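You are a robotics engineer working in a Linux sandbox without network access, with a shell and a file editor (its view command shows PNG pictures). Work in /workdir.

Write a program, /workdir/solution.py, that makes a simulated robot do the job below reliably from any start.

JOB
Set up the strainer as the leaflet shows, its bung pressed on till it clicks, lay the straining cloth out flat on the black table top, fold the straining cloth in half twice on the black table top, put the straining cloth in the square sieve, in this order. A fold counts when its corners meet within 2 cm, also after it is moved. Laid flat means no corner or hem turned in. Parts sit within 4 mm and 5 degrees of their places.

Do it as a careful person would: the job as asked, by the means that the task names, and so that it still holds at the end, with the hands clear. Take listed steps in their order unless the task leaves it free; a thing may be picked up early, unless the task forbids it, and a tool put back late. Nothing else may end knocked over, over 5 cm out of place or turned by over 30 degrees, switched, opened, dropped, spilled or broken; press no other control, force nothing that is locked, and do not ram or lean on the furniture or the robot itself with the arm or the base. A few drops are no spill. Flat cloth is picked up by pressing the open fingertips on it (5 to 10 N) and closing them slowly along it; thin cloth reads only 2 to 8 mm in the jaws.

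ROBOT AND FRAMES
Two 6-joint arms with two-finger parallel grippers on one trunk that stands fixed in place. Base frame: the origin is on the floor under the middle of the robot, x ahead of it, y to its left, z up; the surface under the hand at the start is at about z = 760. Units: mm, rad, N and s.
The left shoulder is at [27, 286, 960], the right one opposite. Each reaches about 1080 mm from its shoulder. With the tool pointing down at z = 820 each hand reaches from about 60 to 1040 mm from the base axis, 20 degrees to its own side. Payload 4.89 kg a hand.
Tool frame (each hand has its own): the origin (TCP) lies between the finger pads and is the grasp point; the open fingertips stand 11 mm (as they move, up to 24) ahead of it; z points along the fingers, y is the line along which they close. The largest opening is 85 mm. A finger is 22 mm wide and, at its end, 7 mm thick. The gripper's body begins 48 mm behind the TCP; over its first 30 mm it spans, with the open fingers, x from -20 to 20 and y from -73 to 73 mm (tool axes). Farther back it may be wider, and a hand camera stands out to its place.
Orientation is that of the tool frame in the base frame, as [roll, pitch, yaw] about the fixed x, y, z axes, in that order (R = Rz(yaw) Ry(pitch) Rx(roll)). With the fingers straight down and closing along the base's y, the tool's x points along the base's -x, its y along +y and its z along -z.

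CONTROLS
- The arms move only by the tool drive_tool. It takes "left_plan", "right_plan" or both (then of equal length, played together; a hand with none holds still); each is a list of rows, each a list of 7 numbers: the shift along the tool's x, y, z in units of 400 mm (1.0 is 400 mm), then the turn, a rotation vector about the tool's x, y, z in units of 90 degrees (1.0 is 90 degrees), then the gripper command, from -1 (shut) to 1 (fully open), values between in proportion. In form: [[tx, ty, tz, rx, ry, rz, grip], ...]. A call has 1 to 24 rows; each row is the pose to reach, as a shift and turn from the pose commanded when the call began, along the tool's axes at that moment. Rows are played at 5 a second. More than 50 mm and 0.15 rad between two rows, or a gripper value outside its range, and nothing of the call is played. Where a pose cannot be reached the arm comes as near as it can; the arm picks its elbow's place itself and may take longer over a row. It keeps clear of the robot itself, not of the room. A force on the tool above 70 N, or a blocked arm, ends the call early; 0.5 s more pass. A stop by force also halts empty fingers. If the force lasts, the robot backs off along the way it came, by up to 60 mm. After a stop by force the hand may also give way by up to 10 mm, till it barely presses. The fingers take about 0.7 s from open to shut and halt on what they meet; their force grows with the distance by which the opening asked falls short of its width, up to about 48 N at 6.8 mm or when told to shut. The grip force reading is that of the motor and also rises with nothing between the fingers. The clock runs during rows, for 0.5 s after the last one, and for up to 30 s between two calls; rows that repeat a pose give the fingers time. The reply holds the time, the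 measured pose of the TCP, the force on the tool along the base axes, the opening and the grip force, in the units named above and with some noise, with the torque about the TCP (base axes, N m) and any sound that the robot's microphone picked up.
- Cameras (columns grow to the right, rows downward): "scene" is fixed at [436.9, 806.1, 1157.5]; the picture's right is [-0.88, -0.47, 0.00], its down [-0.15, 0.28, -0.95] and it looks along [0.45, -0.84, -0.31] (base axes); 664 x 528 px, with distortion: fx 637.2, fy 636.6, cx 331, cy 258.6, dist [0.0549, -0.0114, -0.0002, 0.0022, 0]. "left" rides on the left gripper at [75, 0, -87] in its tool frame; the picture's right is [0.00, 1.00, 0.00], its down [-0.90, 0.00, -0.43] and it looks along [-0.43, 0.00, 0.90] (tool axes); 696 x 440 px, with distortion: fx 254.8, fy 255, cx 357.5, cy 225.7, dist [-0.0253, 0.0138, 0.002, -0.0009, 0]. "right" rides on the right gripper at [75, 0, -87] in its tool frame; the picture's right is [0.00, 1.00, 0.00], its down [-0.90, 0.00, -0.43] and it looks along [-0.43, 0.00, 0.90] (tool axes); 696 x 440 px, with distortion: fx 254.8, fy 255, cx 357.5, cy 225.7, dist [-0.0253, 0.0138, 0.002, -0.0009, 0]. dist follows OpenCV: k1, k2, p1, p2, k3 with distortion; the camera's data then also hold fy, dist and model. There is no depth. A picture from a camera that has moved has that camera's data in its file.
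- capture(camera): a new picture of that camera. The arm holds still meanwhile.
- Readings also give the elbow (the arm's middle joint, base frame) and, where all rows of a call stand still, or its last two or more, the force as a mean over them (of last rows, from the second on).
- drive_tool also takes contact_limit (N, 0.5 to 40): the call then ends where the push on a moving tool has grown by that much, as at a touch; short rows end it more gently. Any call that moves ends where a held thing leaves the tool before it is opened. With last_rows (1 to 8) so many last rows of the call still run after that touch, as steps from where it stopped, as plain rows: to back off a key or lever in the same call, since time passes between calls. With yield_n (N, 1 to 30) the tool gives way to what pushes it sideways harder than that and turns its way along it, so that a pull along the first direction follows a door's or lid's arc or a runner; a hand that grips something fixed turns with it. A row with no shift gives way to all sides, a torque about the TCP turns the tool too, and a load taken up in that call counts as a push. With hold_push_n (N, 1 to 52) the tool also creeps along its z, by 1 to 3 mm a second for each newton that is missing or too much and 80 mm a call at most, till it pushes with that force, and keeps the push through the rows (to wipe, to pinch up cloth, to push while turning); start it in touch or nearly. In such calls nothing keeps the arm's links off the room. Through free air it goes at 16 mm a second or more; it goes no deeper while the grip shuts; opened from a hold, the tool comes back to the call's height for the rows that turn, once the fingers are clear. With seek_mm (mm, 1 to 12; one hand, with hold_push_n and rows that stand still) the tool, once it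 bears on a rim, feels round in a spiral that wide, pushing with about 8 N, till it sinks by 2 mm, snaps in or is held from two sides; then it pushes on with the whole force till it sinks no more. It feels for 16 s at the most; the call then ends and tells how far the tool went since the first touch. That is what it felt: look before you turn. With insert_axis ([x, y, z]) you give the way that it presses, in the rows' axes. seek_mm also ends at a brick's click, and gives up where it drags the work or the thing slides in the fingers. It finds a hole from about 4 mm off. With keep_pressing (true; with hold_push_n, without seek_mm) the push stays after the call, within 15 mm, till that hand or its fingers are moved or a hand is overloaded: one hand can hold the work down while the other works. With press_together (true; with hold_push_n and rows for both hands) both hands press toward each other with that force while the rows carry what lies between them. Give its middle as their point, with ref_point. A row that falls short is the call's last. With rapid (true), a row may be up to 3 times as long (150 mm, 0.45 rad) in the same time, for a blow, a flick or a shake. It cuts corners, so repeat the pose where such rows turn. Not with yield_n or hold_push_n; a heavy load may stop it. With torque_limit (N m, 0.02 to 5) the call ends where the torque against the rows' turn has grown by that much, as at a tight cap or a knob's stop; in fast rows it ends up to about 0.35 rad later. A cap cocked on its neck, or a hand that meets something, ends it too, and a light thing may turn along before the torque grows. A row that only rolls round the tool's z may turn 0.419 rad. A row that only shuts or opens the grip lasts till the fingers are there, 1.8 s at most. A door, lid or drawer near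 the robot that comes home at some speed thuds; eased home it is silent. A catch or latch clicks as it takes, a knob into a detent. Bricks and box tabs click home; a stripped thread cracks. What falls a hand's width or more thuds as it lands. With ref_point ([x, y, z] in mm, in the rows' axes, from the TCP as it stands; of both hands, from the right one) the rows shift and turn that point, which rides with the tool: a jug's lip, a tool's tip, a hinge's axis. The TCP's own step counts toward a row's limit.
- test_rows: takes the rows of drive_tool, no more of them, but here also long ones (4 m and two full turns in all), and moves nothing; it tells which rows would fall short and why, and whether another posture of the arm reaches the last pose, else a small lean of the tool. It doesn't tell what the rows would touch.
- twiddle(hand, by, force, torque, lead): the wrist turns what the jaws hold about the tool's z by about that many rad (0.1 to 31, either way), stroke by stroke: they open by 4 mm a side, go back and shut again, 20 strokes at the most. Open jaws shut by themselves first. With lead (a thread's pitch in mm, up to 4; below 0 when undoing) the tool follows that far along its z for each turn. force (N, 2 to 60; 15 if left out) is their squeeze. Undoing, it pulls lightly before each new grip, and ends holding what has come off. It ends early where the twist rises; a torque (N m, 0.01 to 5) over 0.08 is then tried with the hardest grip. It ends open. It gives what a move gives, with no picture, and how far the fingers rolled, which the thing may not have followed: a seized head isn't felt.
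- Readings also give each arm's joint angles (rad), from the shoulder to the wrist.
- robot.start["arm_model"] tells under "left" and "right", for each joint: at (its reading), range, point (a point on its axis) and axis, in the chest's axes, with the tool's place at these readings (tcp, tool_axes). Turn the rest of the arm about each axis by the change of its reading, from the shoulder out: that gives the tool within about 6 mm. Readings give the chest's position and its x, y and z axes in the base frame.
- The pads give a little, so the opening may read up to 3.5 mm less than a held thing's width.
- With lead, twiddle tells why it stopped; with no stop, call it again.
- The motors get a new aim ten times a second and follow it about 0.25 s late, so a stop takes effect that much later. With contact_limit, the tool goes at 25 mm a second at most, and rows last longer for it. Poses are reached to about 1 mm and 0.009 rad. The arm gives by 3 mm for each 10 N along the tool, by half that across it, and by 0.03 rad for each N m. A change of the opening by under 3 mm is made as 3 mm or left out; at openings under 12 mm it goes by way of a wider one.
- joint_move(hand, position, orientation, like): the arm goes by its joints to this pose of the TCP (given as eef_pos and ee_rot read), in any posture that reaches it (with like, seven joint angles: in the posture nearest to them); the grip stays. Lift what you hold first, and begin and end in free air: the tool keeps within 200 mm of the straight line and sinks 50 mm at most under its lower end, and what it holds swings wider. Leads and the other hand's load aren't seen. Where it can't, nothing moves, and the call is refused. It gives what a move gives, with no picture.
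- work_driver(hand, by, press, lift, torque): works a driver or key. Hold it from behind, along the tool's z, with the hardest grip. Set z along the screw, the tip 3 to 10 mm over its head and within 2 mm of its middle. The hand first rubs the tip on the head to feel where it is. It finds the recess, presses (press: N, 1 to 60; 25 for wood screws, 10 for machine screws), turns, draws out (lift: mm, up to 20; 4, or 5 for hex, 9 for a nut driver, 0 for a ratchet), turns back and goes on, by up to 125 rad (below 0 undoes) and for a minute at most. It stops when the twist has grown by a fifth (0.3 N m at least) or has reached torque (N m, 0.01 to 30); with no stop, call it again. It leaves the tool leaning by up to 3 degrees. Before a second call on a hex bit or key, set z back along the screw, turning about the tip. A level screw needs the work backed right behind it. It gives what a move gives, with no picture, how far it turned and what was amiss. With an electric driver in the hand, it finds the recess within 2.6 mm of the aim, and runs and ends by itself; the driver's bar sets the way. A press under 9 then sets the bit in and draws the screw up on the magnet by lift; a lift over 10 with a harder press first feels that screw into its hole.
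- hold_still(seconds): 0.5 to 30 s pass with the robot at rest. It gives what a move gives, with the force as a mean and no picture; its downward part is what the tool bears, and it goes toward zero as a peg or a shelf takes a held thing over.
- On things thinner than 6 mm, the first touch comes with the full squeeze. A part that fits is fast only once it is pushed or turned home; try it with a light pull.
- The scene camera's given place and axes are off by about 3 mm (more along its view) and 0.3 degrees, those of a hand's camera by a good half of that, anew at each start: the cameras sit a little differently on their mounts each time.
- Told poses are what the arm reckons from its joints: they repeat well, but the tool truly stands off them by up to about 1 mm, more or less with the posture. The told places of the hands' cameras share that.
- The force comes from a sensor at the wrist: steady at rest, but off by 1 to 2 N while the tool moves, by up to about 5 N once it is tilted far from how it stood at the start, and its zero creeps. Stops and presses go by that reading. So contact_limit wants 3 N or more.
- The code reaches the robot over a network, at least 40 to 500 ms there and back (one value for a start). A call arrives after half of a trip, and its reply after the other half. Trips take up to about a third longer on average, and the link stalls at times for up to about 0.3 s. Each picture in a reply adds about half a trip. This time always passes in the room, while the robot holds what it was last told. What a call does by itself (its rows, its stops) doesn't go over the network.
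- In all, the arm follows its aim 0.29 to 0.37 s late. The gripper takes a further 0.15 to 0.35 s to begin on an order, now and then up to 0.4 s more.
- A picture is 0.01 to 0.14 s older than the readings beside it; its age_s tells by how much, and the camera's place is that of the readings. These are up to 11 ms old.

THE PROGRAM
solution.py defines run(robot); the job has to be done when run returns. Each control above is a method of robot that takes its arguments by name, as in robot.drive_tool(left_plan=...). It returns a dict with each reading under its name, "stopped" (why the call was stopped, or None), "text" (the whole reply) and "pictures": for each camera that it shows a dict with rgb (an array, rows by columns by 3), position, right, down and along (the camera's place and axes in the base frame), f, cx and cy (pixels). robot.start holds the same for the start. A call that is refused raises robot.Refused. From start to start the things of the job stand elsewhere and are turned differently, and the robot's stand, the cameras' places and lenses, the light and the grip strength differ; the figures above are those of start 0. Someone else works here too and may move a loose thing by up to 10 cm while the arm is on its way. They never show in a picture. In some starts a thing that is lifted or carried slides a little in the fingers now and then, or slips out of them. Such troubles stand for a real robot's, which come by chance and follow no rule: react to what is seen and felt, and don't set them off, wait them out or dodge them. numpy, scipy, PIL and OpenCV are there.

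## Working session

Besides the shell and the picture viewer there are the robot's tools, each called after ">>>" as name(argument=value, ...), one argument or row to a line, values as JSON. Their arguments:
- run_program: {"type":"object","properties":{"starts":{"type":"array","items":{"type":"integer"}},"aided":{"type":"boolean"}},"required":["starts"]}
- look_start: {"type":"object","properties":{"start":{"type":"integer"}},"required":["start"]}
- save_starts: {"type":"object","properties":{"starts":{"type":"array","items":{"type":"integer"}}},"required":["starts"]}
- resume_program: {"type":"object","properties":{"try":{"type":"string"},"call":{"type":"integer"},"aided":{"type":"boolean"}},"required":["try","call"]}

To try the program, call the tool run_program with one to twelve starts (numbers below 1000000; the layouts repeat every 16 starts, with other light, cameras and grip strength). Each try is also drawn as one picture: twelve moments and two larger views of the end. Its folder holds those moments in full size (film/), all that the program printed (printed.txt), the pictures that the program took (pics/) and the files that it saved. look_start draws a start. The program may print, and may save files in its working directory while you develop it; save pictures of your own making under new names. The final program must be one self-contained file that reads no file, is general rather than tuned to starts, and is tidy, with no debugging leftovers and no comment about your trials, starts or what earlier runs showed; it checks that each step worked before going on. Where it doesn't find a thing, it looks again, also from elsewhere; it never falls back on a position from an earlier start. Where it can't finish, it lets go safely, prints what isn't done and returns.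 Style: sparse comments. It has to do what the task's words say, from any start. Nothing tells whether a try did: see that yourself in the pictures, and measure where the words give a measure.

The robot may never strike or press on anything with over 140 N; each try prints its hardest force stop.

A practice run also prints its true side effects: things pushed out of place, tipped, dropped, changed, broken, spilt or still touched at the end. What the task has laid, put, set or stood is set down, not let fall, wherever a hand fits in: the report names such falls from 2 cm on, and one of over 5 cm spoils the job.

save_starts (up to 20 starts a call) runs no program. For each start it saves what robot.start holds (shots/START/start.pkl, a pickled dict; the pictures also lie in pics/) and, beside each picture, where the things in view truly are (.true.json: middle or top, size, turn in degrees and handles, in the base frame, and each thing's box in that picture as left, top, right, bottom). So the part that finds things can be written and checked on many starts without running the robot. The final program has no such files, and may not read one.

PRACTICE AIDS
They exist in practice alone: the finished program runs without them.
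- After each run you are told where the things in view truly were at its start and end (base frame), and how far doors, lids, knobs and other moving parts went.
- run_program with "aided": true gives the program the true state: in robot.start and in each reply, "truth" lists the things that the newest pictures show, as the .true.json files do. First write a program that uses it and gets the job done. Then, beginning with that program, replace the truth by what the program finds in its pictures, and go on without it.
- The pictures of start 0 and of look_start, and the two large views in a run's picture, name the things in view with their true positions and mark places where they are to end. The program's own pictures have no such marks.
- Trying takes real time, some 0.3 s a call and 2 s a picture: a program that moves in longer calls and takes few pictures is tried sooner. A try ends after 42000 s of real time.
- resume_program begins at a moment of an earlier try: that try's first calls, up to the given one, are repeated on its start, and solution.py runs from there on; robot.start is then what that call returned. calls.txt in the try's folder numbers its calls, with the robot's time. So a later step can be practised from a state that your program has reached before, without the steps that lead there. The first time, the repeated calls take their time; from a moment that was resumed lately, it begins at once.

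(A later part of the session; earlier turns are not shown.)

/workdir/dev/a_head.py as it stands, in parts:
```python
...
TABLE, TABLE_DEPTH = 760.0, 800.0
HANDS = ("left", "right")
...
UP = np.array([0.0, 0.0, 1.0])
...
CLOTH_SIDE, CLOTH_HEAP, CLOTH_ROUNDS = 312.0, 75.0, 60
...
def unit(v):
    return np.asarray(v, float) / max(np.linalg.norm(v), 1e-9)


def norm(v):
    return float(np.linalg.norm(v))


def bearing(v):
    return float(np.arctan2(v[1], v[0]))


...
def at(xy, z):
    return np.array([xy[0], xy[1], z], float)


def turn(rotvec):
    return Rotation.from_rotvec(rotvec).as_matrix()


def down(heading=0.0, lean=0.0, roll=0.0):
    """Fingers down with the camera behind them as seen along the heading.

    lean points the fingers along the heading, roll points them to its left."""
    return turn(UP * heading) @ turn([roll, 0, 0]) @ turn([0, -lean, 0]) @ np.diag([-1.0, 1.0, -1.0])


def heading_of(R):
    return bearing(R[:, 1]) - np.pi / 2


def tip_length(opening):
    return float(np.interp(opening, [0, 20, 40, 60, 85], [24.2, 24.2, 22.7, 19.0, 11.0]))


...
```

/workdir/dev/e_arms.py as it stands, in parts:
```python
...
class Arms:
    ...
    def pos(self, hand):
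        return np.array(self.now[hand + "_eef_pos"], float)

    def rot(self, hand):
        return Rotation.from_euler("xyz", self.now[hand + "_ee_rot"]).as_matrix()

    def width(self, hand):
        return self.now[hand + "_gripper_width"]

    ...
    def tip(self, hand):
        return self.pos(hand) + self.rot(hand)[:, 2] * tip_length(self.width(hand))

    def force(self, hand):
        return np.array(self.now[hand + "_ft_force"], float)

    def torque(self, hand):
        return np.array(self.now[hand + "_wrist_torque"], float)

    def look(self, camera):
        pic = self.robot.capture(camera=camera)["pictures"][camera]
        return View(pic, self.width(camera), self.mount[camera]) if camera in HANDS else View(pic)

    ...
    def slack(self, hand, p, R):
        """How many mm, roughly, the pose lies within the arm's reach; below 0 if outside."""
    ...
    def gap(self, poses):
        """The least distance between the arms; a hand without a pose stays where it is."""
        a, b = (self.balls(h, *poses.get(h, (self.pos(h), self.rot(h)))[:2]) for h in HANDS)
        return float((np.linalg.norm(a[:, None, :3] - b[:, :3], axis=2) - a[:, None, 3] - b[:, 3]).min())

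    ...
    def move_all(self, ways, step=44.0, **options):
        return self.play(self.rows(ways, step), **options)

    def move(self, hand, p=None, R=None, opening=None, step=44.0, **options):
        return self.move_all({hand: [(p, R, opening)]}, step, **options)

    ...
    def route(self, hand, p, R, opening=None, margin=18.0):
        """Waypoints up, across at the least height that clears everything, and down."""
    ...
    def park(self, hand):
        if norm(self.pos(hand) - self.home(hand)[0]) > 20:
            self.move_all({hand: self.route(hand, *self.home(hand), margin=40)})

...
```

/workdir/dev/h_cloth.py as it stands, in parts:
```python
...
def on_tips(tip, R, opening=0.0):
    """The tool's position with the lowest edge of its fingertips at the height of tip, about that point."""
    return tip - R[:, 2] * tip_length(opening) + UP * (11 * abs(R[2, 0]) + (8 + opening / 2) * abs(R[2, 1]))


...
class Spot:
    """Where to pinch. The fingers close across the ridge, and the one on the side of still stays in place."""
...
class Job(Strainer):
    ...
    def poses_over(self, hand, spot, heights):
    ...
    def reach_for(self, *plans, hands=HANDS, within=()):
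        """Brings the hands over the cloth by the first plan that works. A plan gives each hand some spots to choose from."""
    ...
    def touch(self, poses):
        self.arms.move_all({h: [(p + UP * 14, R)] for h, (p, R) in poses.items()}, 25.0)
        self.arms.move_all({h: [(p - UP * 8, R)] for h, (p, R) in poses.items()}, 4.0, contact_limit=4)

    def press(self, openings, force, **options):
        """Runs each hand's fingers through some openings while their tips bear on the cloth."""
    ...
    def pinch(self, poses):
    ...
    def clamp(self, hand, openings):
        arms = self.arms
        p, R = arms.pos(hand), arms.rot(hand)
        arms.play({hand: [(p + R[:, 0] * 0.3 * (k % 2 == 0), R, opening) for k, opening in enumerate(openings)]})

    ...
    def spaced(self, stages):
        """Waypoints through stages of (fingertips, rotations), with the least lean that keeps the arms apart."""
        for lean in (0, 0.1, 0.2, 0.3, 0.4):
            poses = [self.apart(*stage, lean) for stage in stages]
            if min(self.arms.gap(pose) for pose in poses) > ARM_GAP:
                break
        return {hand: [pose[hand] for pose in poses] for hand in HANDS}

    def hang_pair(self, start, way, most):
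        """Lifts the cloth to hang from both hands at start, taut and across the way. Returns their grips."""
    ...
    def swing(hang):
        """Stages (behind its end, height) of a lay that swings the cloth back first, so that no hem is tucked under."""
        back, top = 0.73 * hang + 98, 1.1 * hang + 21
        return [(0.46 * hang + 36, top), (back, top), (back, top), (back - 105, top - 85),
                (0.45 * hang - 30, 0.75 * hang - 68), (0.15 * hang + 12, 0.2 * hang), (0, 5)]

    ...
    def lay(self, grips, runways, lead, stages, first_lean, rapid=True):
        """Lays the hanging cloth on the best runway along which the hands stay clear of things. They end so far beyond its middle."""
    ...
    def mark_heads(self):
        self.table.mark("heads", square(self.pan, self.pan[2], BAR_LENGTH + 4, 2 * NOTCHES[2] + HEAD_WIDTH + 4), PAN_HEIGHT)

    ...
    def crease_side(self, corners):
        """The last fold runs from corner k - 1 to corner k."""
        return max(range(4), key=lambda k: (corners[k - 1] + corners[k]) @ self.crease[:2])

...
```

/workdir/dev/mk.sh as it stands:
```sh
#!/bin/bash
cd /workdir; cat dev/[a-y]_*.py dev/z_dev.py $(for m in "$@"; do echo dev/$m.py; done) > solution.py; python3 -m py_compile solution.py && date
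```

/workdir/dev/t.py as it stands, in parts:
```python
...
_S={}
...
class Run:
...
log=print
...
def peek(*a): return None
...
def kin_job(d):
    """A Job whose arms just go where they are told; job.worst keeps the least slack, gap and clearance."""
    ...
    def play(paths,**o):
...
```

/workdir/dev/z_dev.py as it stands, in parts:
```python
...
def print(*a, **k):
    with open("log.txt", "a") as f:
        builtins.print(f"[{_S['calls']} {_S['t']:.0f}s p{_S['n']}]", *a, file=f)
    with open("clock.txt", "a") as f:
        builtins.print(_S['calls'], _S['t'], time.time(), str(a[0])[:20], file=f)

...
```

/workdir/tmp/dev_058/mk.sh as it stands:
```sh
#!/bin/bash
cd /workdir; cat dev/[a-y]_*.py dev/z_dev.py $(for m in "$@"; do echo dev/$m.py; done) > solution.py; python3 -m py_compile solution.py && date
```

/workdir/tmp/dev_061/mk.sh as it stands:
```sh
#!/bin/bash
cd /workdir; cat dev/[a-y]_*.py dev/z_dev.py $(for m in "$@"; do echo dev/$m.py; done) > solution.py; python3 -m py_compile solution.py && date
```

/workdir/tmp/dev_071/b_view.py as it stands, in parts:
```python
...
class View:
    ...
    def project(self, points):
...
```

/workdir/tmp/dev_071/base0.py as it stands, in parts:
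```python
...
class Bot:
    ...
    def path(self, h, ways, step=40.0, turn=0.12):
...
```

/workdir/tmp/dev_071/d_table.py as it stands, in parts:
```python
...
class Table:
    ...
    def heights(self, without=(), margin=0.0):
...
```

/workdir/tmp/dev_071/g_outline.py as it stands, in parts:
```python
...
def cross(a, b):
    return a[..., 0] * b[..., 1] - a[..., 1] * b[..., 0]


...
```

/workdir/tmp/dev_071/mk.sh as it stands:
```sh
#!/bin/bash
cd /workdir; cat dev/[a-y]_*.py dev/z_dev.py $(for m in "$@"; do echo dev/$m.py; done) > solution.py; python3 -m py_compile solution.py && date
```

```bash
cd /workdir
cp dev/h_cloth.py tmp/h_cloth_096.py
python3 dev/st.py 096_start109
cat > dev/x.py <<'E'

RUN = int(re.search(r"(\d+)_start", os.getcwd()).group(1))
FRAME = {}
def state(job, tag, cams=()):
    K = peek(job, str(tag)); a = job.arms
    o, d = FRAME["a"], FRAME["d"]
    Q = np.c_[(K - o) @ d, (K - o) @ np.cross(UP, d), K[:, 2] - TABLE]
    log("RESULT", tag, [(round(a.width(h), 1), round(a.force(h)[2], 1), round(a.tip(h)[2] - TABLE, 1)) for h in HANDS], Q.round().astype(int).tolist(), "gap", int(max(norm(p - q) for p in K for q in K)))
    for h in cams:
        _S["tag"] = f"{tag} {h}"; a.look(h)

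def jaw_pose(q, inward, slant, flip, opening):
    ridge = np.cross(inward, UP)
    R = turn(ridge * slant) @ down(bearing(ridge) + flip)
    across = turn(ridge * slant) @ inward
    return q - R[:, 2] * tip_length(opening) + across * opening / 2, R, opening

def EXP(job):
    arms = job.arms
    o, c, _ = look(job)
    job.crease = np.array([-1.0, 0, 0]); k = job.crease_side(c)
    a, b = sorted((at((c[i - 1] + c[i]) / 2, TABLE) for i in (k - 1, (k + 1) % 4)), key=lambda q: q[1])
    u = unit(b - a); FRAME.update(a=a, d=u); log("ends", a, b)
    state(job, "flat")
    arms.park("right")
    poses = job.reach_for([[Spot(a + u * 28, u, 80)]], hands=["left"])
    R = down(bearing(u), 0.9)
    arms.move_all({"right": arms.route("right", on_tips(a + UP * 42 - u * 75, R, 85), R, 85.0)})
    job.touch(poses)
    job.press({"left": np.r_[80, 80, np.linspace(80, 44, 10), 44, 44]}, 7, keep_pressing=True)
    state(job, "arch", ["right", "left"])
    arms.move("left", arms.pos("left") + UP * 60, step=8.0)
    state(job, "free", ["right", "left"])
    arms.move("left", arms.pos("left") + UP * 100 + u * 150)
    flip = 0.0
    log("slack", [[round(arms.slack("right", *jaw_pose(q, u, s, f, 0)[:2])) for q, s in ((a, 0.9), (b - u * 24, 0), (b - u * 24, -0.4))] for f in (0, np.pi)])
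    arms.move_all({"right": [jaw_pose(a - u * 20 + UP * 60, u, 0.9, flip, 44), jaw_pose(a - u * 20 + UP * 8, u, 0.9, flip, 44)]}, 25.0)
    arms.move_all({"right": [jaw_pose(a + u * 18 + UP * 7.5, u, 0.9, flip, 44)]}, 6.0)
    state(job, "in", ["right"])
    arms.play({"right": [jaw_pose(a + u * (18 + 8 * f) + UP * (7.5 + 12 * f), u, 0.9, flip, w) for f, w in zip((.2, .4, .6, .8, 1, 1.01, 1), (36, 28, 20, 13, 0, 0, 0))]})
    state(job, "shut", ["right"])
    arms.park("left")
    end = norm(b - a) - 3 - 24
    way = [jaw_pose(a + u * s + UP * z, u, sl, flip, 0) for s, z, sl in ((45, 62, 0.5), (95, 105, 0.1), (160, 120, -0.2), (235, 95, -0.3), (end, 42, -0.3), (end, 12, -0.3))]
    arms.move_all({"right": way[:3]}, 14.0)
    state(job, "mid")
    arms.move_all({"right": way[3:5]}, 14.0)
    state(job, "high")
    arms.move_all({"right": way[5:]}, 8.0)
    state(job, "low", ["right"])
    job.clamp("right", (14, 22, 22))
    along = arms.rot("right")[:, 2]
    arms.move_all({"right": [(arms.pos("right") - along * 34 + u * 16,), (arms.pos("right") - along * 90 + u * 20,)]}, 8.0)
    state(job, "off")
    look(job)
    state(job, "end")
E
dev/mk.sh stdata m18 x
dev/py <<'E'
job=kin_job('096_start109');arms=job.arms
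exec(open('/workdir/dev/x.py').read().split('FRAME = {}')[1])
a,b=np.array([500,-97.,760]),np.array([500,220.,760]);u=unit(b-a)
print(job.pan,job.table.edge)
for h,A,B in (('right',a,b),('left',b,a)):
  u=unit(B-A)
  print(h,[[round(arms.slack(h, *jaw_pose(q, u, s, f, 0)[:2])) for q, s in ((A, 0.9), (B - u * 24, 0), (B - u * 24, -0.3),(B - u * 24, -0.6))] for f in (0, np.pi)])
u=unit(b-a);R = down(bearing(u), 0.9);p=on_tips(a + UP * 42 - u * 75, R, 85)
for P in job.poses_over('left',Spot(a + u * 28, u, 80),job.table.heights(('cloth','board'),8)): print(P[1],P[2][:,0],P[4],arms.gap({'left':P[1:3],'right':(p,R)}))
print(arms.slack('right',p,R))
E
```

```text
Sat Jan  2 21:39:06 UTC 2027
[717.19 371.17  -0.29] 254.0
right [[136, 154, 85, 15], [-80, 154, 85, 15]]
left [[34, 159, 187, 122], [127, 252, 187, 122]]
[500.  -69.  772.6] [-0. -1.  0.] 15.361243441012235 17.830409766749767
[500.   -70.88 774.1 ] [-0.   -0.99 -0.15] 15.88497843492108 0.7240830785648313
[500.   -72.72 775.29] [-0.   -0.96 -0.3 ] 16.403717201840603 -16.464679714269508
[500.   -67.12 774.1 ] [-0.   -0.99  0.15] 15.733760136952668 37.11799241363886
[500.   -65.28 775.29] [-0.   -0.96  0.3 ] 16.104117703218925 55.80565890705512
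[500.  -69.  772.6] [0. 1. 0.] 14.09266480813091 65.36361863355653
[500.   -67.12 774.1 ] [ 0.    0.99 -0.15] 14.564219038921301 80.3490808050291
[500.   -65.28 775.29] [ 0.    0.96 -0.3 ] 15.039282312983481 92.00228675601642
[500.   -70.88 774.1 ] [0.   0.99 0.15] 14.524955388313648 51.10085362217998
[500.   -72.72 775.29] [0.   0.96 0.3 ] 14.961076667366166 36.4454975358243
126.76368431537838
```

>>> resume_program(
  try="096_start109",
  call=304,
  aided=true,
)

```text
start 109: the program ran to its end; ended at 579 s after 15 calls; force stops 1, the hardest at 70 N; side effects: none; picture: runs/097_start109/film.png
truly, at the start (base frame, mm): straining pan middle [719.0, 371.0, 790.0], turned -17.0 degrees; support bar middle [494.0, -309.0, 781.0], turned -85.0 degrees; support bar middle [540.0, -305.0, 781.0], turned -85.0 degrees; support bar middle [585.0, -301.0, 781.0], turned -85.0 degrees; square sieve middle [774.0, -347.0, 786.0], turned -131.0 degrees; drain bung middle [423.0, 261.0, 772.0], turned -119.0 degrees; straining cloth middle [659.0, 8.0, 782.0], its own corners [[626.0, -18.0, 761.0], [708.0, -55.0, 761.0], [724.0, 2.0, 818.0], [543.0, 118.0, 761.0]], 26% lying open; black table top top [675.0, 100.0, 760.0], turned 0.0 degrees; square sieve top [774.0, -347.0, 772.0], turned -131.0 degrees; sieve board middle [661.0, -294.0, 768.0], turned -85.0 degrees; aluminium guide bar middle [700.0, 630.0, 769.0], turned -2.0 degrees
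truly, at the end (base frame, mm): straining pan middle [719.0, 371.0, 790.0], turned -17.0 degrees; support bar middle [698.0, 305.0, 803.0], turned 163.0 degrees; support bar middle [720.0, 371.0, 803.0], turned -17.0 degrees; support bar middle [739.0, 438.0, 803.0], turned -17.0 degrees; square sieve middle [718.0, 371.0, 827.0], turned 163.0 degrees; straining cloth middle [506.0, 58.0, 762.0], its own corners [[579.0, 216.0, 765.0], [573.0, -98.0, 761.0], [572.0, -99.0, 768.0], [580.0, 212.0, 768.0]], 51% lying open; black table top top [675.0, 100.0, 760.0], turned 0.0 degrees; square sieve top [718.0, 371.0, 813.0], turned -17.0 degrees; sieve board middle [661.0, -294.0, 768.0], turned -85.0 degrees
<run_path>.Slipped: stopped in row 4 (left hand): the held thing left the tool; the commanded pose is now the measured one
```

```bash
cd /workdir && dev/hp 300 5 flat,arch,free,in,shut,mid,high,low,off,end
```

```text
097_start109
[3 557s p2] quad [[421.0, -97.0], [582.0, -97.0], [581.0, 224.0], [420.0, 220.0]] [161. 321. 161. 317.] [3. 4. 4. 2.] 3.9 0.521 0.0
[3 557s p2] ends [501.58 -97.07 760.  ] [500.59 222.01 760.  ]
[4 557s p3] RESULT flat [(84.7, -0.3, 342.0), (85.0, -0.4, 342.2)] [[318, -78, 4], [1, -78, 1], [2, -78, 9], [314, -78, 8]] gap 317
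[6 561s p3] plan [0] [('left', array([501., -69.]), 0.0)]
[12 577s p4] RESULT arch [(43.8, 7.5, 1.0), (85.0, 0.0, 50.6)] [[313, -78, 5], [-2, -58, 1], [-2, -58, 8], [309, -79, 8]] gap 315
[15 579s p6]    >> stopped in row 4 (left hand): the held thing left the tool; the commanded pose is now the measured one
[15 579s p6] Traceback (most recent call last):
  File "solution.py", line 2622, in run
    main(Spy(robot))
    ~~~~^^^^^^^^^^^^
  File "solution.py", line 2652, in main
    EXP(job)
    ~~~^^^^^
  File "solution.py", line 2684, in EXP
    arms.move("left", arms.pos("left") + UP * 60, step=8.0)
    ~~~~~~~~~^^^^^^^^^^^^^^^^^^^^^^^^^^^^^^^^^^^^^^^^^^^^^^
  File "solution.py", line 871, in move
    return self.move_all({hand: [(p, R, opening)]}, step, **options)
           ~~~~~~~~~~~~~^^^^^^^^^^^^^^^^^^^^^^^^^^^^^^^^^^^^^^^^^^^^
  File "solution.py", line 868, in move_all
    return self.play(self.rows(ways, step), **options)
           ~~~~~~~~~^^^^^^^^^^^^^^^^^^^^^^^^^^^^^^^^^^
  File "solution.py", line 837, in play
    raise (Slipped if "left the tool" in why else Mishap)(why)
<run_path>.Slipped: stopped in row 4 (left hand): the held thing left the tool; the commanded pose is now the measured one
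```

View /workdir/tmp/a.png

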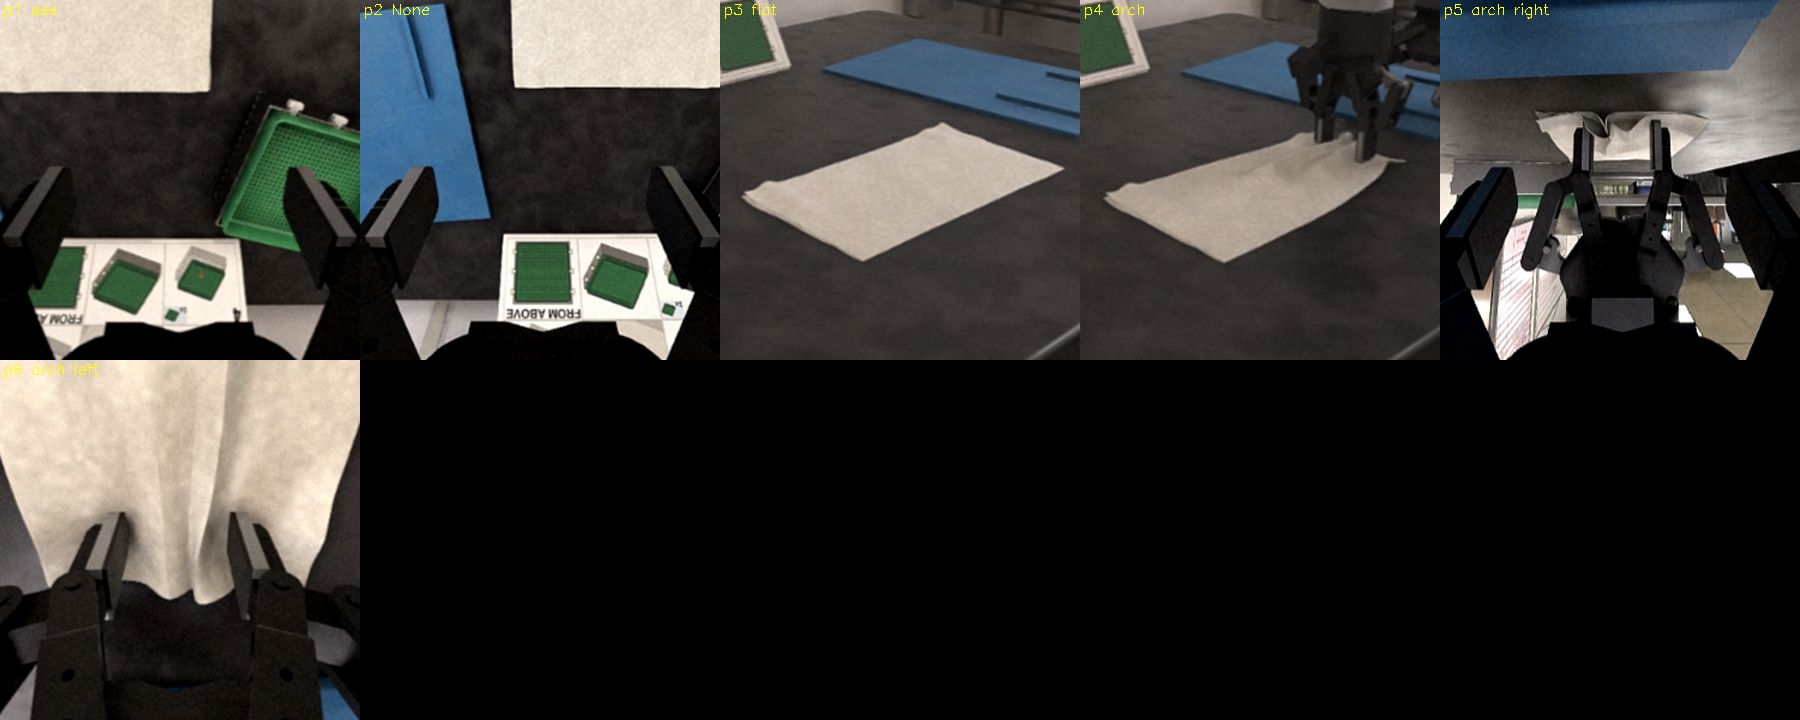

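```bash
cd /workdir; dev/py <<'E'
r=Run('097_start109');v=r[5]
im=bgr(v)[::-1,::-1];c=(696-357,440-1-205)
c=v.project(np.array([501,-97,770.]));c=(695-c[0],439-c[1])
a=cv2.resize(cv2.getRectSubPix(np.ascontiguousarray(im),(170,70),(float(c[0]),float(c[1]))),None,fx=8,fy=8,interpolation=cv2.INTER_CUBIC)
cv2.imwrite('/workdir/tmp/a.png',a)
E
```

```text
(no output)
```

View /workdir/tmp/a.png

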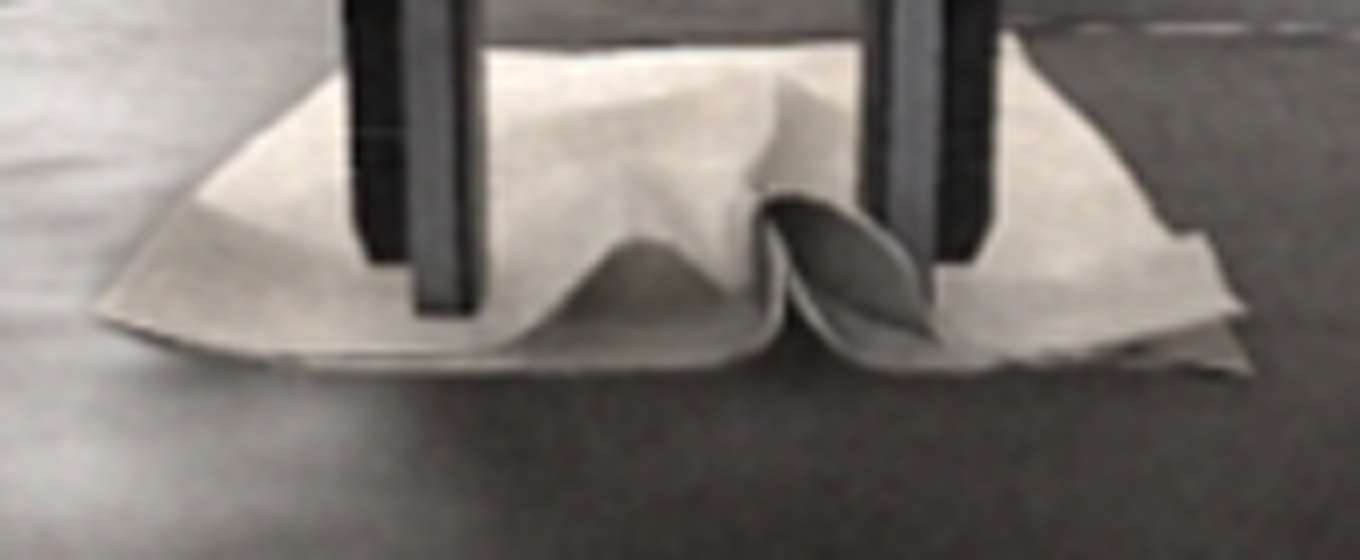

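```bash
cd /workdir
python3 - <<'E'
s=open('/workdir/dev/x.py').read().split("def jaw_pose")[0]
s+='''
def roll(w, t): return min(t / (w + 7), 0.1 * t)

def edge_pinch(job, hand, inward, w0, t, stages):
    arms = job.arms; ridge = np.cross(inward, UP)
    R0 = arms.rot(hand); inner = arms.pos(hand) + R0[:, 2] * tip_length(w0) + inward * w0 / 2
    def pose(w):
        R = turn(ridge * (roll(w, t) - roll(w0, t))) @ R0
        return inner - R[:, 2] * tip_length(w) - inward * w / 2, R
    last = w0
    for steps in stages:
        off = UP * (arms.pos(hand)[2] - pose(last)[0][2]); path = []
        for k, w in enumerate(steps):
            p, R = pose(max(last, 3)); last = w
            path.append((p + off + R[:, 0] * 0.3 * (k % 2) * (k < len(steps) - 2), R, w))
        arms.play({hand: path}, hold_push_n=7, keep_pressing=True)
        log("edge", arms.width(hand), arms.force(hand), "torque", arms.torque(hand) @ ridge)
        if len(stages) > 1: _S["tag"] = f"w{last}"; arms.look(hand)

def EXP(job):
    arms = job.arms
    a, b = np.array([420.5, 61.5, TABLE]), np.array([581.5, 63.5, TABLE])
    d = unit(b - a); FRAME.update(a=a, d=d); job.folds = 1; job.mark_heads()
    ridge = np.cross(-d, UP); w0, t = 42, 1.2
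    hem = Spot(b - d * (38 - w0 / 2), ridge, w0, -d, -d, slant=ridge * roll(w0, t))
    R = turn(hem.slant) @ down(np.pi / 2)
    poses = {"right": (on_tips(hem.place, R, w0), R)}
    arms.park("left")
    arms.move_all({"right": arms.route("right", poses["right"][0] + UP * 60, R, w0)})
    job.touch(poses)
    edge_pinch(job, "right", -d, w0, t, [[42, 42, 42, 42], [38, 34, 30, 30], [26, 22, 18, 18], [14, 0, 0, 0, 0]])
    state(job, "edge")
    R = turn(ridge * 0.55) @ down(np.pi / 2)
    arms.move("right", on_tips(at(arms.tip("right"), TABLE + 5), R), R, step=12.0)
    state(job, "lean", ["right"])
    crease = Spot(a + d * 16, d, 38, d)
    poses = job.reach_for([[crease]], hands=["left"])
    job.pinch(poses)
    job.spots = {"left": crease, "right": hem}; job.stills = {h: np.zeros(3) for h in HANDS}
    state(job, "both")
    yaws = np.pi + np.radians([0, 10, -10, 20, -20, -30]); pleat = 14
    runways = job.runways((CLOTH_SIDE / 2 + 24, norm(b - a)), 60, yaws, (500.0, 60.0), (0.5, 0.4, 0.25))
    best, lead = runways[0], CLOTH_SIDE / 4 - 0.76 * pleat
    stages = job.swing(CLOTH_SIDE / 2 + 6 - pleat)
    grips = job.hang_pair(best.centre + best.way * (lead - stages[0][0]) + UP * stages[0][1], best.way, 120)
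    state(job, "hung", HANDS)
    job.folds = 2
    job.lay(grips, runways, lead, lambda runway: stages, 0.1)
    FRAME.update(a=job.cloth, d=-job.crease)
    state(job, "laid", ["right"])
    with suppress(Slipped): arms.play({h: [(arms.pos(h), arms.rot(h), x) for x in (14, 26, 26)] for h in HANDS})
    back = job.crease * (0.9 * pleat + 10)
    arms.move_all({h: [(arms.pos(h) + back + UP * 12,), (arms.pos(h) + back + job.crease * 10 + unit(offset) * 36 + UP * 85, R, 44.0)]
                   for h, (offset, R) in grips.items()}, 12.0)
    state(job, "off")
    look(job)
    state(job, "end")
'''
open('/workdir/dev/x.py','w').write(s)
s=open('/workdir/dev/h_cloth.py').read()
s=s.replace("for lean in (0, 0.1, 0.2, 0.3, 0.4):\n            poses = [self.apart","for lean in np.arange(0, 0.65, 0.1):\n            poses = [self.apart")
open('/workdir/dev/h_cloth.py','w').write(s)
E
dev/mk.sh stdata m18 x
dev/py <<'E'
job=kin_job('096_start109');arms=job.arms;job.span=105
exec(open('/workdir/dev/x.py').read().split('FRAME = {}')[1].replace('def state','def state0'));FRAME={}
def state(job,tag,c=()): print(tag,bad(job),round(arms.gap({})),[ (arms.tip(h).round(),arms.rot(h)[:,2].round(2),round(heading_of(arms.rot(h)),2)) for h in HANDS])
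look=lambda j:None;arms.look=lambda h:None;arms.torque=arms.force=lambda h:np.zeros(3)
EXP(job)
E
```

```text
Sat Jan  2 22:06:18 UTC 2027
edge 42 [0. 0. 0.] torque 0.0
edge 30 [0. 0. 0.] torque 0.0
edge 18 [0. 0. 0.] torque 0.0
edge 4.0 [0. 0. 0.] torque 0.0
edge {} 308 [(array([ 440.,  460., 1019.]), array([ 0.,  0., -1.]), 0.0), (array([545.,  63., 760.]), array([-0.12, -0.  , -0.99]), 1.57)]
lean {} 354 [(array([ 440.,  460., 1019.]), array([ 0.,  0., -1.]), 0.0), (array([545.,  63., 769.]), array([-0.52, -0.01, -0.85]), 1.57)]
plan [0] [('left', array([436.,  62.]), 0.0)]
pinched [('left', 4.0)]
both {} 43 [(array([436.,  62., 768.]), array([ 0., -0., -1.]), 0.01), (array([545.,  63., 769.]), array([-0.52, -0.01, -0.85]), 1.57)]
span 99.52318384387112
hung {} 52 [(array([538., 114., 947.]), array([-0.  , -0.3 , -0.96]), -1.57), (array([538.,   8., 946.]), array([ 0.  ,  0.3 , -0.96]), -0.02)]
lay [434.  61.] [-1.  0.] 1 0 0.5
laid {} 40 [(array([434., 111., 772.]), array([ 0.48, -0.26, -0.84]), -1.41), (array([434.,  11., 772.]), array([ 0.48,  0.26, -0.84]), -0.01)]
off {} 73 [(array([389., 153., 855.]), array([ 0.,  0., -1.]), -1.57), (array([389., -31., 856.]), array([-0., -0., -1.]), -0.01)]
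end {} 73 [(array([389., 153., 855.]), array([ 0.,  0., -1.]), -1.57), (array([389., -31., 856.]), array([-0., -0., -1.]), -0.01)]
```

>>> resume_program(
  try="096_start109",
  call=304,
  aided=true,
)

```text
start 109: the program ran to its end; ended at 612 s after 42 calls; force stops 0; side effects: none; picture: runs/098_start109/film.png
truly, at the start (base frame, mm): straining pan middle [719.0, 371.0, 790.0], turned -17.0 degrees; support bar middle [494.0, -309.0, 781.0], turned -85.0 degrees; support bar middle [540.0, -305.0, 781.0], turned -85.0 degrees; support bar middle [585.0, -301.0, 781.0], turned -85.0 degrees; square sieve middle [774.0, -347.0, 786.0], turned -131.0 degrees; drain bung middle [423.0, 261.0, 772.0], turned -119.0 degrees; straining cloth middle [659.0, 8.0, 782.0], its own corners [[626.0, -18.0, 761.0], [708.0, -55.0, 761.0], [724.0, 2.0, 818.0], [543.0, 118.0, 761.0]], 26% lying open; black table top top [675.0, 100.0, 760.0], turned 0.0 degrees; square sieve top [774.0, -347.0, 772.0], turned -131.0 degrees; sieve board middle [661.0, -294.0, 768.0], turned -85.0 degrees; aluminium guide bar middle [700.0, 630.0, 769.0], turned -2.0 degrees
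truly, at the end (base frame, mm): straining pan middle [719.0, 371.0, 790.0], turned -17.0 degrees; support bar middle [698.0, 305.0, 803.0], turned 163.0 degrees; support bar middle [720.0, 371.0, 803.0], turned -17.0 degrees; support bar middle [739.0, 438.0, 803.0], turned -17.0 degrees; square sieve middle [718.0, 371.0, 827.0], turned 163.0 degrees; straining cloth middle [485.0, 50.0, 768.0], its own corners [[504.0, -51.0, 766.0], [581.0, 17.0, 769.0], [517.0, -51.0, 761.0], [535.0, -39.0, 764.0]], 28% lying open; black table top top [675.0, 100.0, 760.0], turned 0.0 degrees; square sieve top [718.0, 371.0, 813.0], turned -17.0 degrees
```

```bash
cd /workdir && dev/hp 200 5 edge,lean,both,hung,laid,off,end
```

```text
098_start109
[5 566s p0] edge 42.3 [ 0.3 -0.1  6.7] torque 0.2718423801632938
[7 569s p1] edge 21.7 [1.6 1.4 7.2] torque 0.19172433803154854
[9 570s p2] edge 16.4 [2.1 0.5 5.3] torque 0.15098213986222692
[11 572s p3] edge 2.8 [1.5 1.  6.7] torque 0.010868726645779396
[13 572s p5] RESULT edge [(84.7, -0.1, 258.3), (2.8, 6.7, 0.6)] [[183, 117, 4], [163, -147, 1], [163, -146, 8], [182, 118, 7]] gap 265
[15 574s p6] RESULT lean [(84.7, -0.1, 258.3), (2.8, 0.1, 7.2)] [[182, 118, 4], [162, -146, 1], [163, -145, 8], [181, 119, 7]] gap 265
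[17 574s p7] plan [0] [('left', array([436.,  62.]), 0.0)]
[22 587s p7] pinched [('left', 2.1)]
[23 587s p8] RESULT both [(2.1, -0.4, 8.2), (2.8, 0.0, 7.0)] [[167, 122, 4], [139, -150, 1], [139, -150, 8], [166, 123, 7]] gap 275
[25 595s p8] span 102.5148318562678
[27 595s p10] RESULT hung [(1.8, -1.6, 187.0), (2.8, 0.1, 186.4)] [[146, -117, 111], [96, -49, 20], [85, -100, 73], [174, -116, 105]] gap 133
[29 595s p12] lay [434.  61.] [-1.  0.] 1 0 0.5
[34 602s p13] RESULT laid [(1.8, 1.4, 11.6), (2.8, 0.6, 12.6)] [[8, -111, 7], [83, -40, 9], [22, -111, 1], [39, -97, 4]] gap 103
[38 608s p15] RESULT off [(44.1, -0.6, 95.2), (43.8, -0.5, 96.3)] [[3, -112, 6], [80, -44, 9], [16, -112, 1], [34, -100, 4]] gap 102
[41 612s p17] quad [[394.0, -19.0], [519.0, -43.0], [573.0, 134.0], [421.0, 134.0]] [127. 185. 152. 155.] [5. 1. 7. 1.] 40.8 0.28 0.0
[42 612s p18] RESULT end [(84.7, -0.3, 341.4), (85.0, 0.1, 341.3)] [[3, -112, 6], [80, -44, 9], [16, -112, 1], [34, -100, 4]] gap 102
```

View /workdir/tmp/a.png

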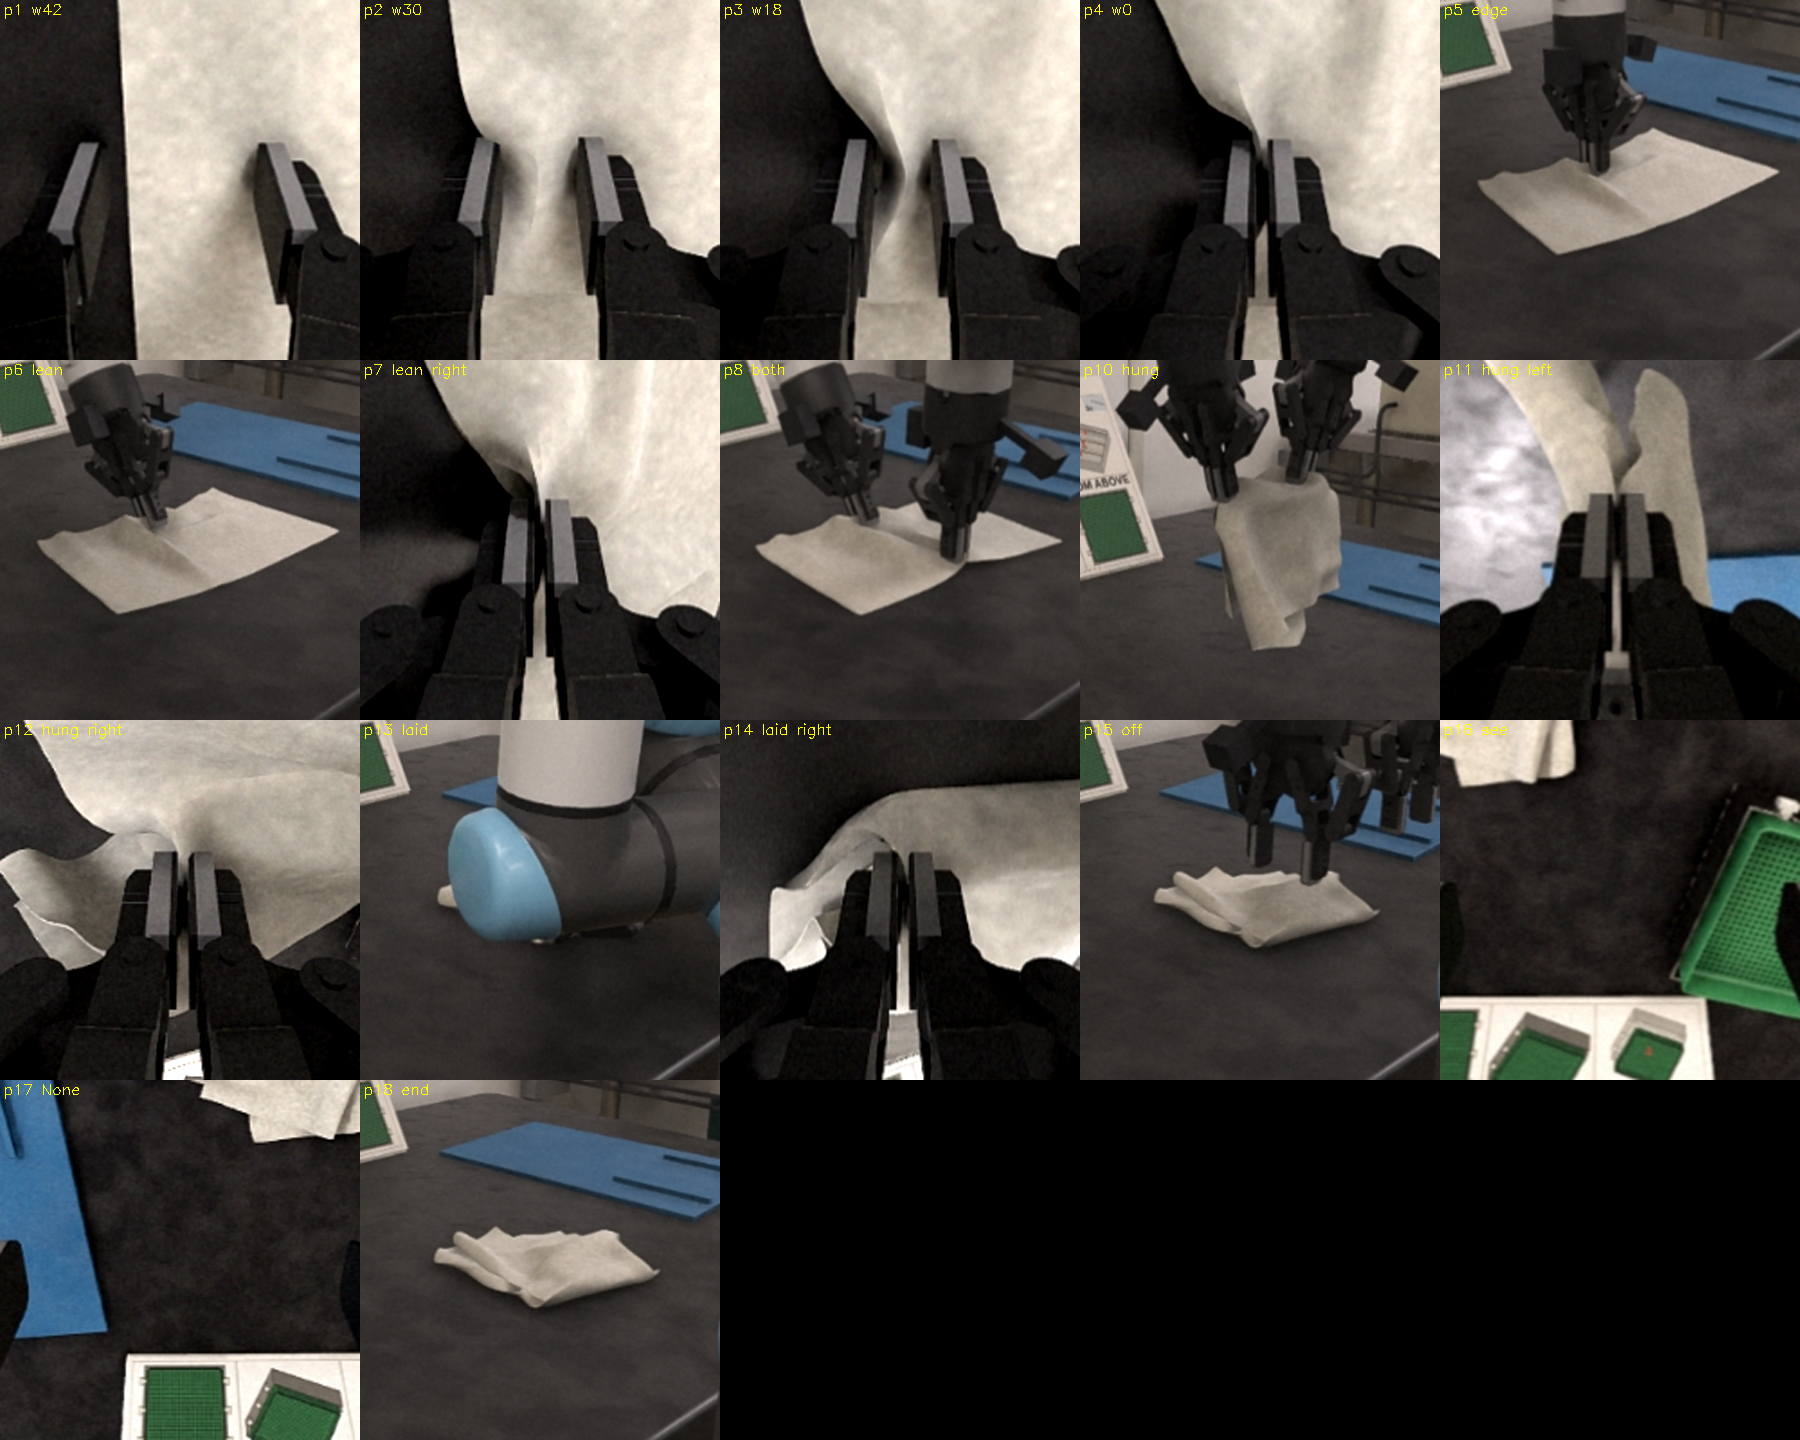

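```bash
cd /workdir
python3 - <<'E'
s=open('/workdir/dev/x.py').read().split("def EXP")[0]
s+='''def EXP(job):
    arms = job.arms
    a, b = np.array([501.5, -97, TABLE]), np.array([500.6, 222, TABLE])
    u = unit(b - a); FRAME.update(a=a, d=u); job.folds = 1; job.mark_heads()
    ridge = np.cross(u, UP); w0, t = 42, 1.2
    R0 = down(bearing(ridge))
    R = turn(ridge * roll(w0, t)) @ R0
    poses = {"right": (on_tips(a + u * (38 - w0 / 2), R, w0), R)}
    arms.park("left")
    arms.move_all({"right": arms.route("right", poses["right"][0] + UP * 60, R, w0)})
    job.touch(poses)
    edge_pinch(job, "right", u, w0, t, [[42, 42, 42, 38, 34, 30, 26, 22, 18, 14, 0, 0, 0, 0]])
    state(job, "edge", ["right"])
    def pose(s, z, slant):
        R = turn(ridge * slant) @ R0
        return on_tips(a + u * s + UP * z, R), R
    end = norm(b - a) - 4 - 35
    way = [pose(*k) for k in ((48, 45, 0.2), (95, 95, 0), (160, 108, -0.25), (230, 85, -0.5), (end, 38, -0.6), (end, 5, -0.6))]
    arms.move_all({"right": way[:1]}, 14.0)
    state(job, "up", ["right"])
    arms.move_all({"right": way[1:3]}, 14.0)
    state(job, "mid")
    arms.move_all({"right": way[3:5]}, 14.0)
    state(job, "high")
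    arms.move_all({"right": way[5:]}, 8.0)
    state(job, "low", ["right"])
    with suppress(Slipped): job.clamp("right", (14, 22, 22))
    state(job, "open", ["right"])
    along = arms.rot("right")[:, 2]
    arms.move_all({"right": [(arms.pos("right") - along * 14 + u * 36,), (arms.pos("right") - along * 90 + u * 36,)]}, 8.0)
    state(job, "off")
    look(job)
    state(job, "end")
'''
open('/workdir/dev/x.py','w').write(s)
E
dev/mk.sh stdata m18 x
cat > tmp/dry.py <<'E'
import os
job=kin_job(os.environ.get('G','096_start109'));arms=job.arms;job.span=105
exec(open('/workdir/dev/x.py').read().split('FRAME = {}')[1].replace('def state','def state0'));FRAME={}
def state(job,tag,c=()): print(tag,bad(job),round(arms.gap({})),[ (arms.tip(h).round(),arms.rot(h)[:,2].round(2),round(heading_of(arms.rot(h)),2)) for h in HANDS])
look=lambda j:None;arms.look=lambda h:None;arms.torque=arms.force=lambda h:np.zeros(3)
EXP(job)
E
dev/py < tmp/dry.py
```

```text
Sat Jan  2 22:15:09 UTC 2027
edge 4.0 [0. 0. 0.] torque 0.0
edge {} 441 [(array([ 440.,  460., 1019.]), array([ 0.,  0., -1.]), 0.0), (array([501., -61., 760.]), array([-0.  ,  0.12, -0.99]), 0.0)]
up {} 422 [(array([ 440.,  460., 1019.]), array([ 0.,  0., -1.]), 0.0), (array([501., -49., 807.]), array([-0.  ,  0.2 , -0.98]), 0.0)]
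mid {} 222 [(array([ 440.,  460., 1019.]), array([ 0.,  0., -1.]), 0.0), (array([501.,  63., 870.]), array([ 0.  , -0.25, -0.97]), 0.0)]
high {} 33 [(array([ 440.,  460., 1019.]), array([ 0.,  0., -1.]), 0.0), (array([501., 183., 803.]), array([ 0.  , -0.56, -0.83]), 0.0)]
low {} 51 [(array([ 440.,  460., 1019.]), array([ 0.,  0., -1.]), 0.0), (array([501., 183., 770.]), array([ 0.  , -0.56, -0.83]), 0.0)]
open {} 51 [(array([ 440.,  460., 1019.]), array([ 0.,  0., -1.]), 0.0), (array([500., 183., 770.]), array([ 0.  , -0.56, -0.83]), 0.0)]
off {('slack', '?'): -62, ('gap', '?'): -27} -27 [(array([ 440.,  460., 1019.]), array([ 0.,  0., -1.]), 0.0), (array([500., 270., 844.]), array([ 0.  , -0.56, -0.83]), 0.0)]
end {} -27 [(array([ 440.,  460., 1019.]), array([ 0.,  0., -1.]), 0.0), (array([500., 270., 844.]), array([ 0.  , -0.56, -0.83]), 0.0)]
```

>>> resume_program(
  try="096_start109",
  call=304,
  aided=true,
)

```text
start 109: the program ran to its end; ended at 583 s after 21 calls; force stops 0; side effects: none; picture: runs/099_start109/film.png
truly, at the start (base frame, mm): straining pan middle [719.0, 371.0, 790.0], turned -17.0 degrees; support bar middle [494.0, -309.0, 781.0], turned -85.0 degrees; support bar middle [540.0, -305.0, 781.0], turned -85.0 degrees; support bar middle [585.0, -301.0, 781.0], turned -85.0 degrees; square sieve middle [774.0, -347.0, 786.0], turned -131.0 degrees; drain bung middle [423.0, 261.0, 772.0], turned -119.0 degrees; straining cloth middle [659.0, 8.0, 782.0], its own corners [[626.0, -18.0, 761.0], [708.0, -55.0, 761.0], [724.0, 2.0, 818.0], [543.0, 118.0, 761.0]], 26% lying open; black table top top [675.0, 100.0, 760.0], turned 0.0 degrees; square sieve top [774.0, -347.0, 772.0], turned -131.0 degrees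; sieve board middle [661.0, -294.0, 768.0], turned -85.0 degrees; aluminium guide bar middle [700.0, 630.0, 769.0], turned -2.0 degrees
truly, at the end (base frame, mm): straining pan middle [719.0, 371.0, 790.0], turned -17.0 degrees; support bar middle [698.0, 305.0, 803.0], turned 163.0 degrees; support bar middle [720.0, 371.0, 803.0], turned -17.0 degrees; support bar middle [739.0, 438.0, 803.0], turned -17.0 degrees; square sieve middle [718.0, 371.0, 827.0], turned 163.0 degrees; straining cloth middle [496.0, 151.0, 765.0], its own corners [[579.0, 213.0, 762.0], [501.0, 116.0, 768.0], [562.0, 194.0, 784.0], [579.0, 210.0, 765.0]], 24% lying open; black table top top [675.0, 100.0, 760.0], turned 0.0 degrees; square sieve top [718.0, 371.0, 813.0], turned -17.0 degrees; aluminium guide bar middle [700.0, 630.0, 769.0], turned -2.0 degrees
<run_path>.Mishap: the right hand can't get there
```

```bash
cd /workdir && dev/hp 260 5 edge,up,mid,high,low,open,off,end
```

```text
099_start109
[5 568s p0] edge 3.8 [-0.9 -0.4  6.6] torque 0.01016923852425382
[6 568s p1] RESULT edge [(84.7, 0.0, 258.3), (3.8, 6.6, 0.6)] [[310, -75, 5], [0, -60, 1], [1, -65, 5], [306, -75, 8]] gap 310
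[9 570s p3] RESULT up [(84.7, -0.1, 258.2), (2.4, -0.3, 44.2)] [[308, -76, 5], [-3, -37, 1], [12, -65, 44], [303, -76, 8]] gap 313
[12 573s p5] RESULT mid [(84.7, 0.2, 258.2), (2.4, 0.4, 109.1)] [[301, -78, 5], [97, -19, 67], [154, -76, 105], [297, -78, 9]] gap 221
[14 576s p6] RESULT high [(84.7, 0.1, 258.2), (2.4, -0.1, 42.5)] [[302, -78, 4], [210, -3, 14], [293, -77, 38], [297, -78, 9]] gap 119
[16 578s p7] RESULT low [(84.7, 0.0, 258.3), (2.4, 0.4, 10.2)] [[301, -78, 3], [214, 2, 21], [276, -65, 15], [298, -78, 7]] gap 119
[19 580s p9] RESULT open [(84.7, -0.1, 258.3), (22.4, 2.5, 10.1)] [[304, -78, 2], [209, 2, 13], [285, -61, 23], [300, -79, 5]] gap 124
[21 583s p10]    >> right hand out of reach, approached as far as the arm can: row 7 (row 7: joint 3 at its end (1 is at the shoulder); short by 7.0 mm and 0.0 rad)
[21 583s p10] Traceback (most recent call last):
  File "solution.py", line 2622, in run
    main(Spy(robot))
    ~~~~^^^^^^^^^^^^
  File "solution.py", line 2652, in main
    EXP(job)
    ~~~^^^^^
  File "solution.py", line 2712, in EXP
    arms.move_all({"right": [(arms.pos("right") - along * 14 + u * 36,), (arms.pos("right") - along * 90 + u * 36,)]}, 8.0)
    ~~~~~~~~~~~~~^^^^^^^^^^^^^^^^^^^^^^^^^^^^^^^^^^^^^^^^^^^^^^^^^^^^^^^^^^^^^^^^^^^^^^^^^^^^^^^^^^^^^^^^^^^^^^^^^^^^^^^^^^
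  File "solution.py", line 868, in move_all
    return self.play(self.rows(ways, step), **options)
           ~~~~~~~~~^^^^^^^^^^^^^^^^^^^^^^^^^^^^^^^^^^
  File "solution.py", line 842, in play
    raise Mishap(f"the {hand} hand can't get there")
<run_path>.Mishap: the right hand can't get there
```

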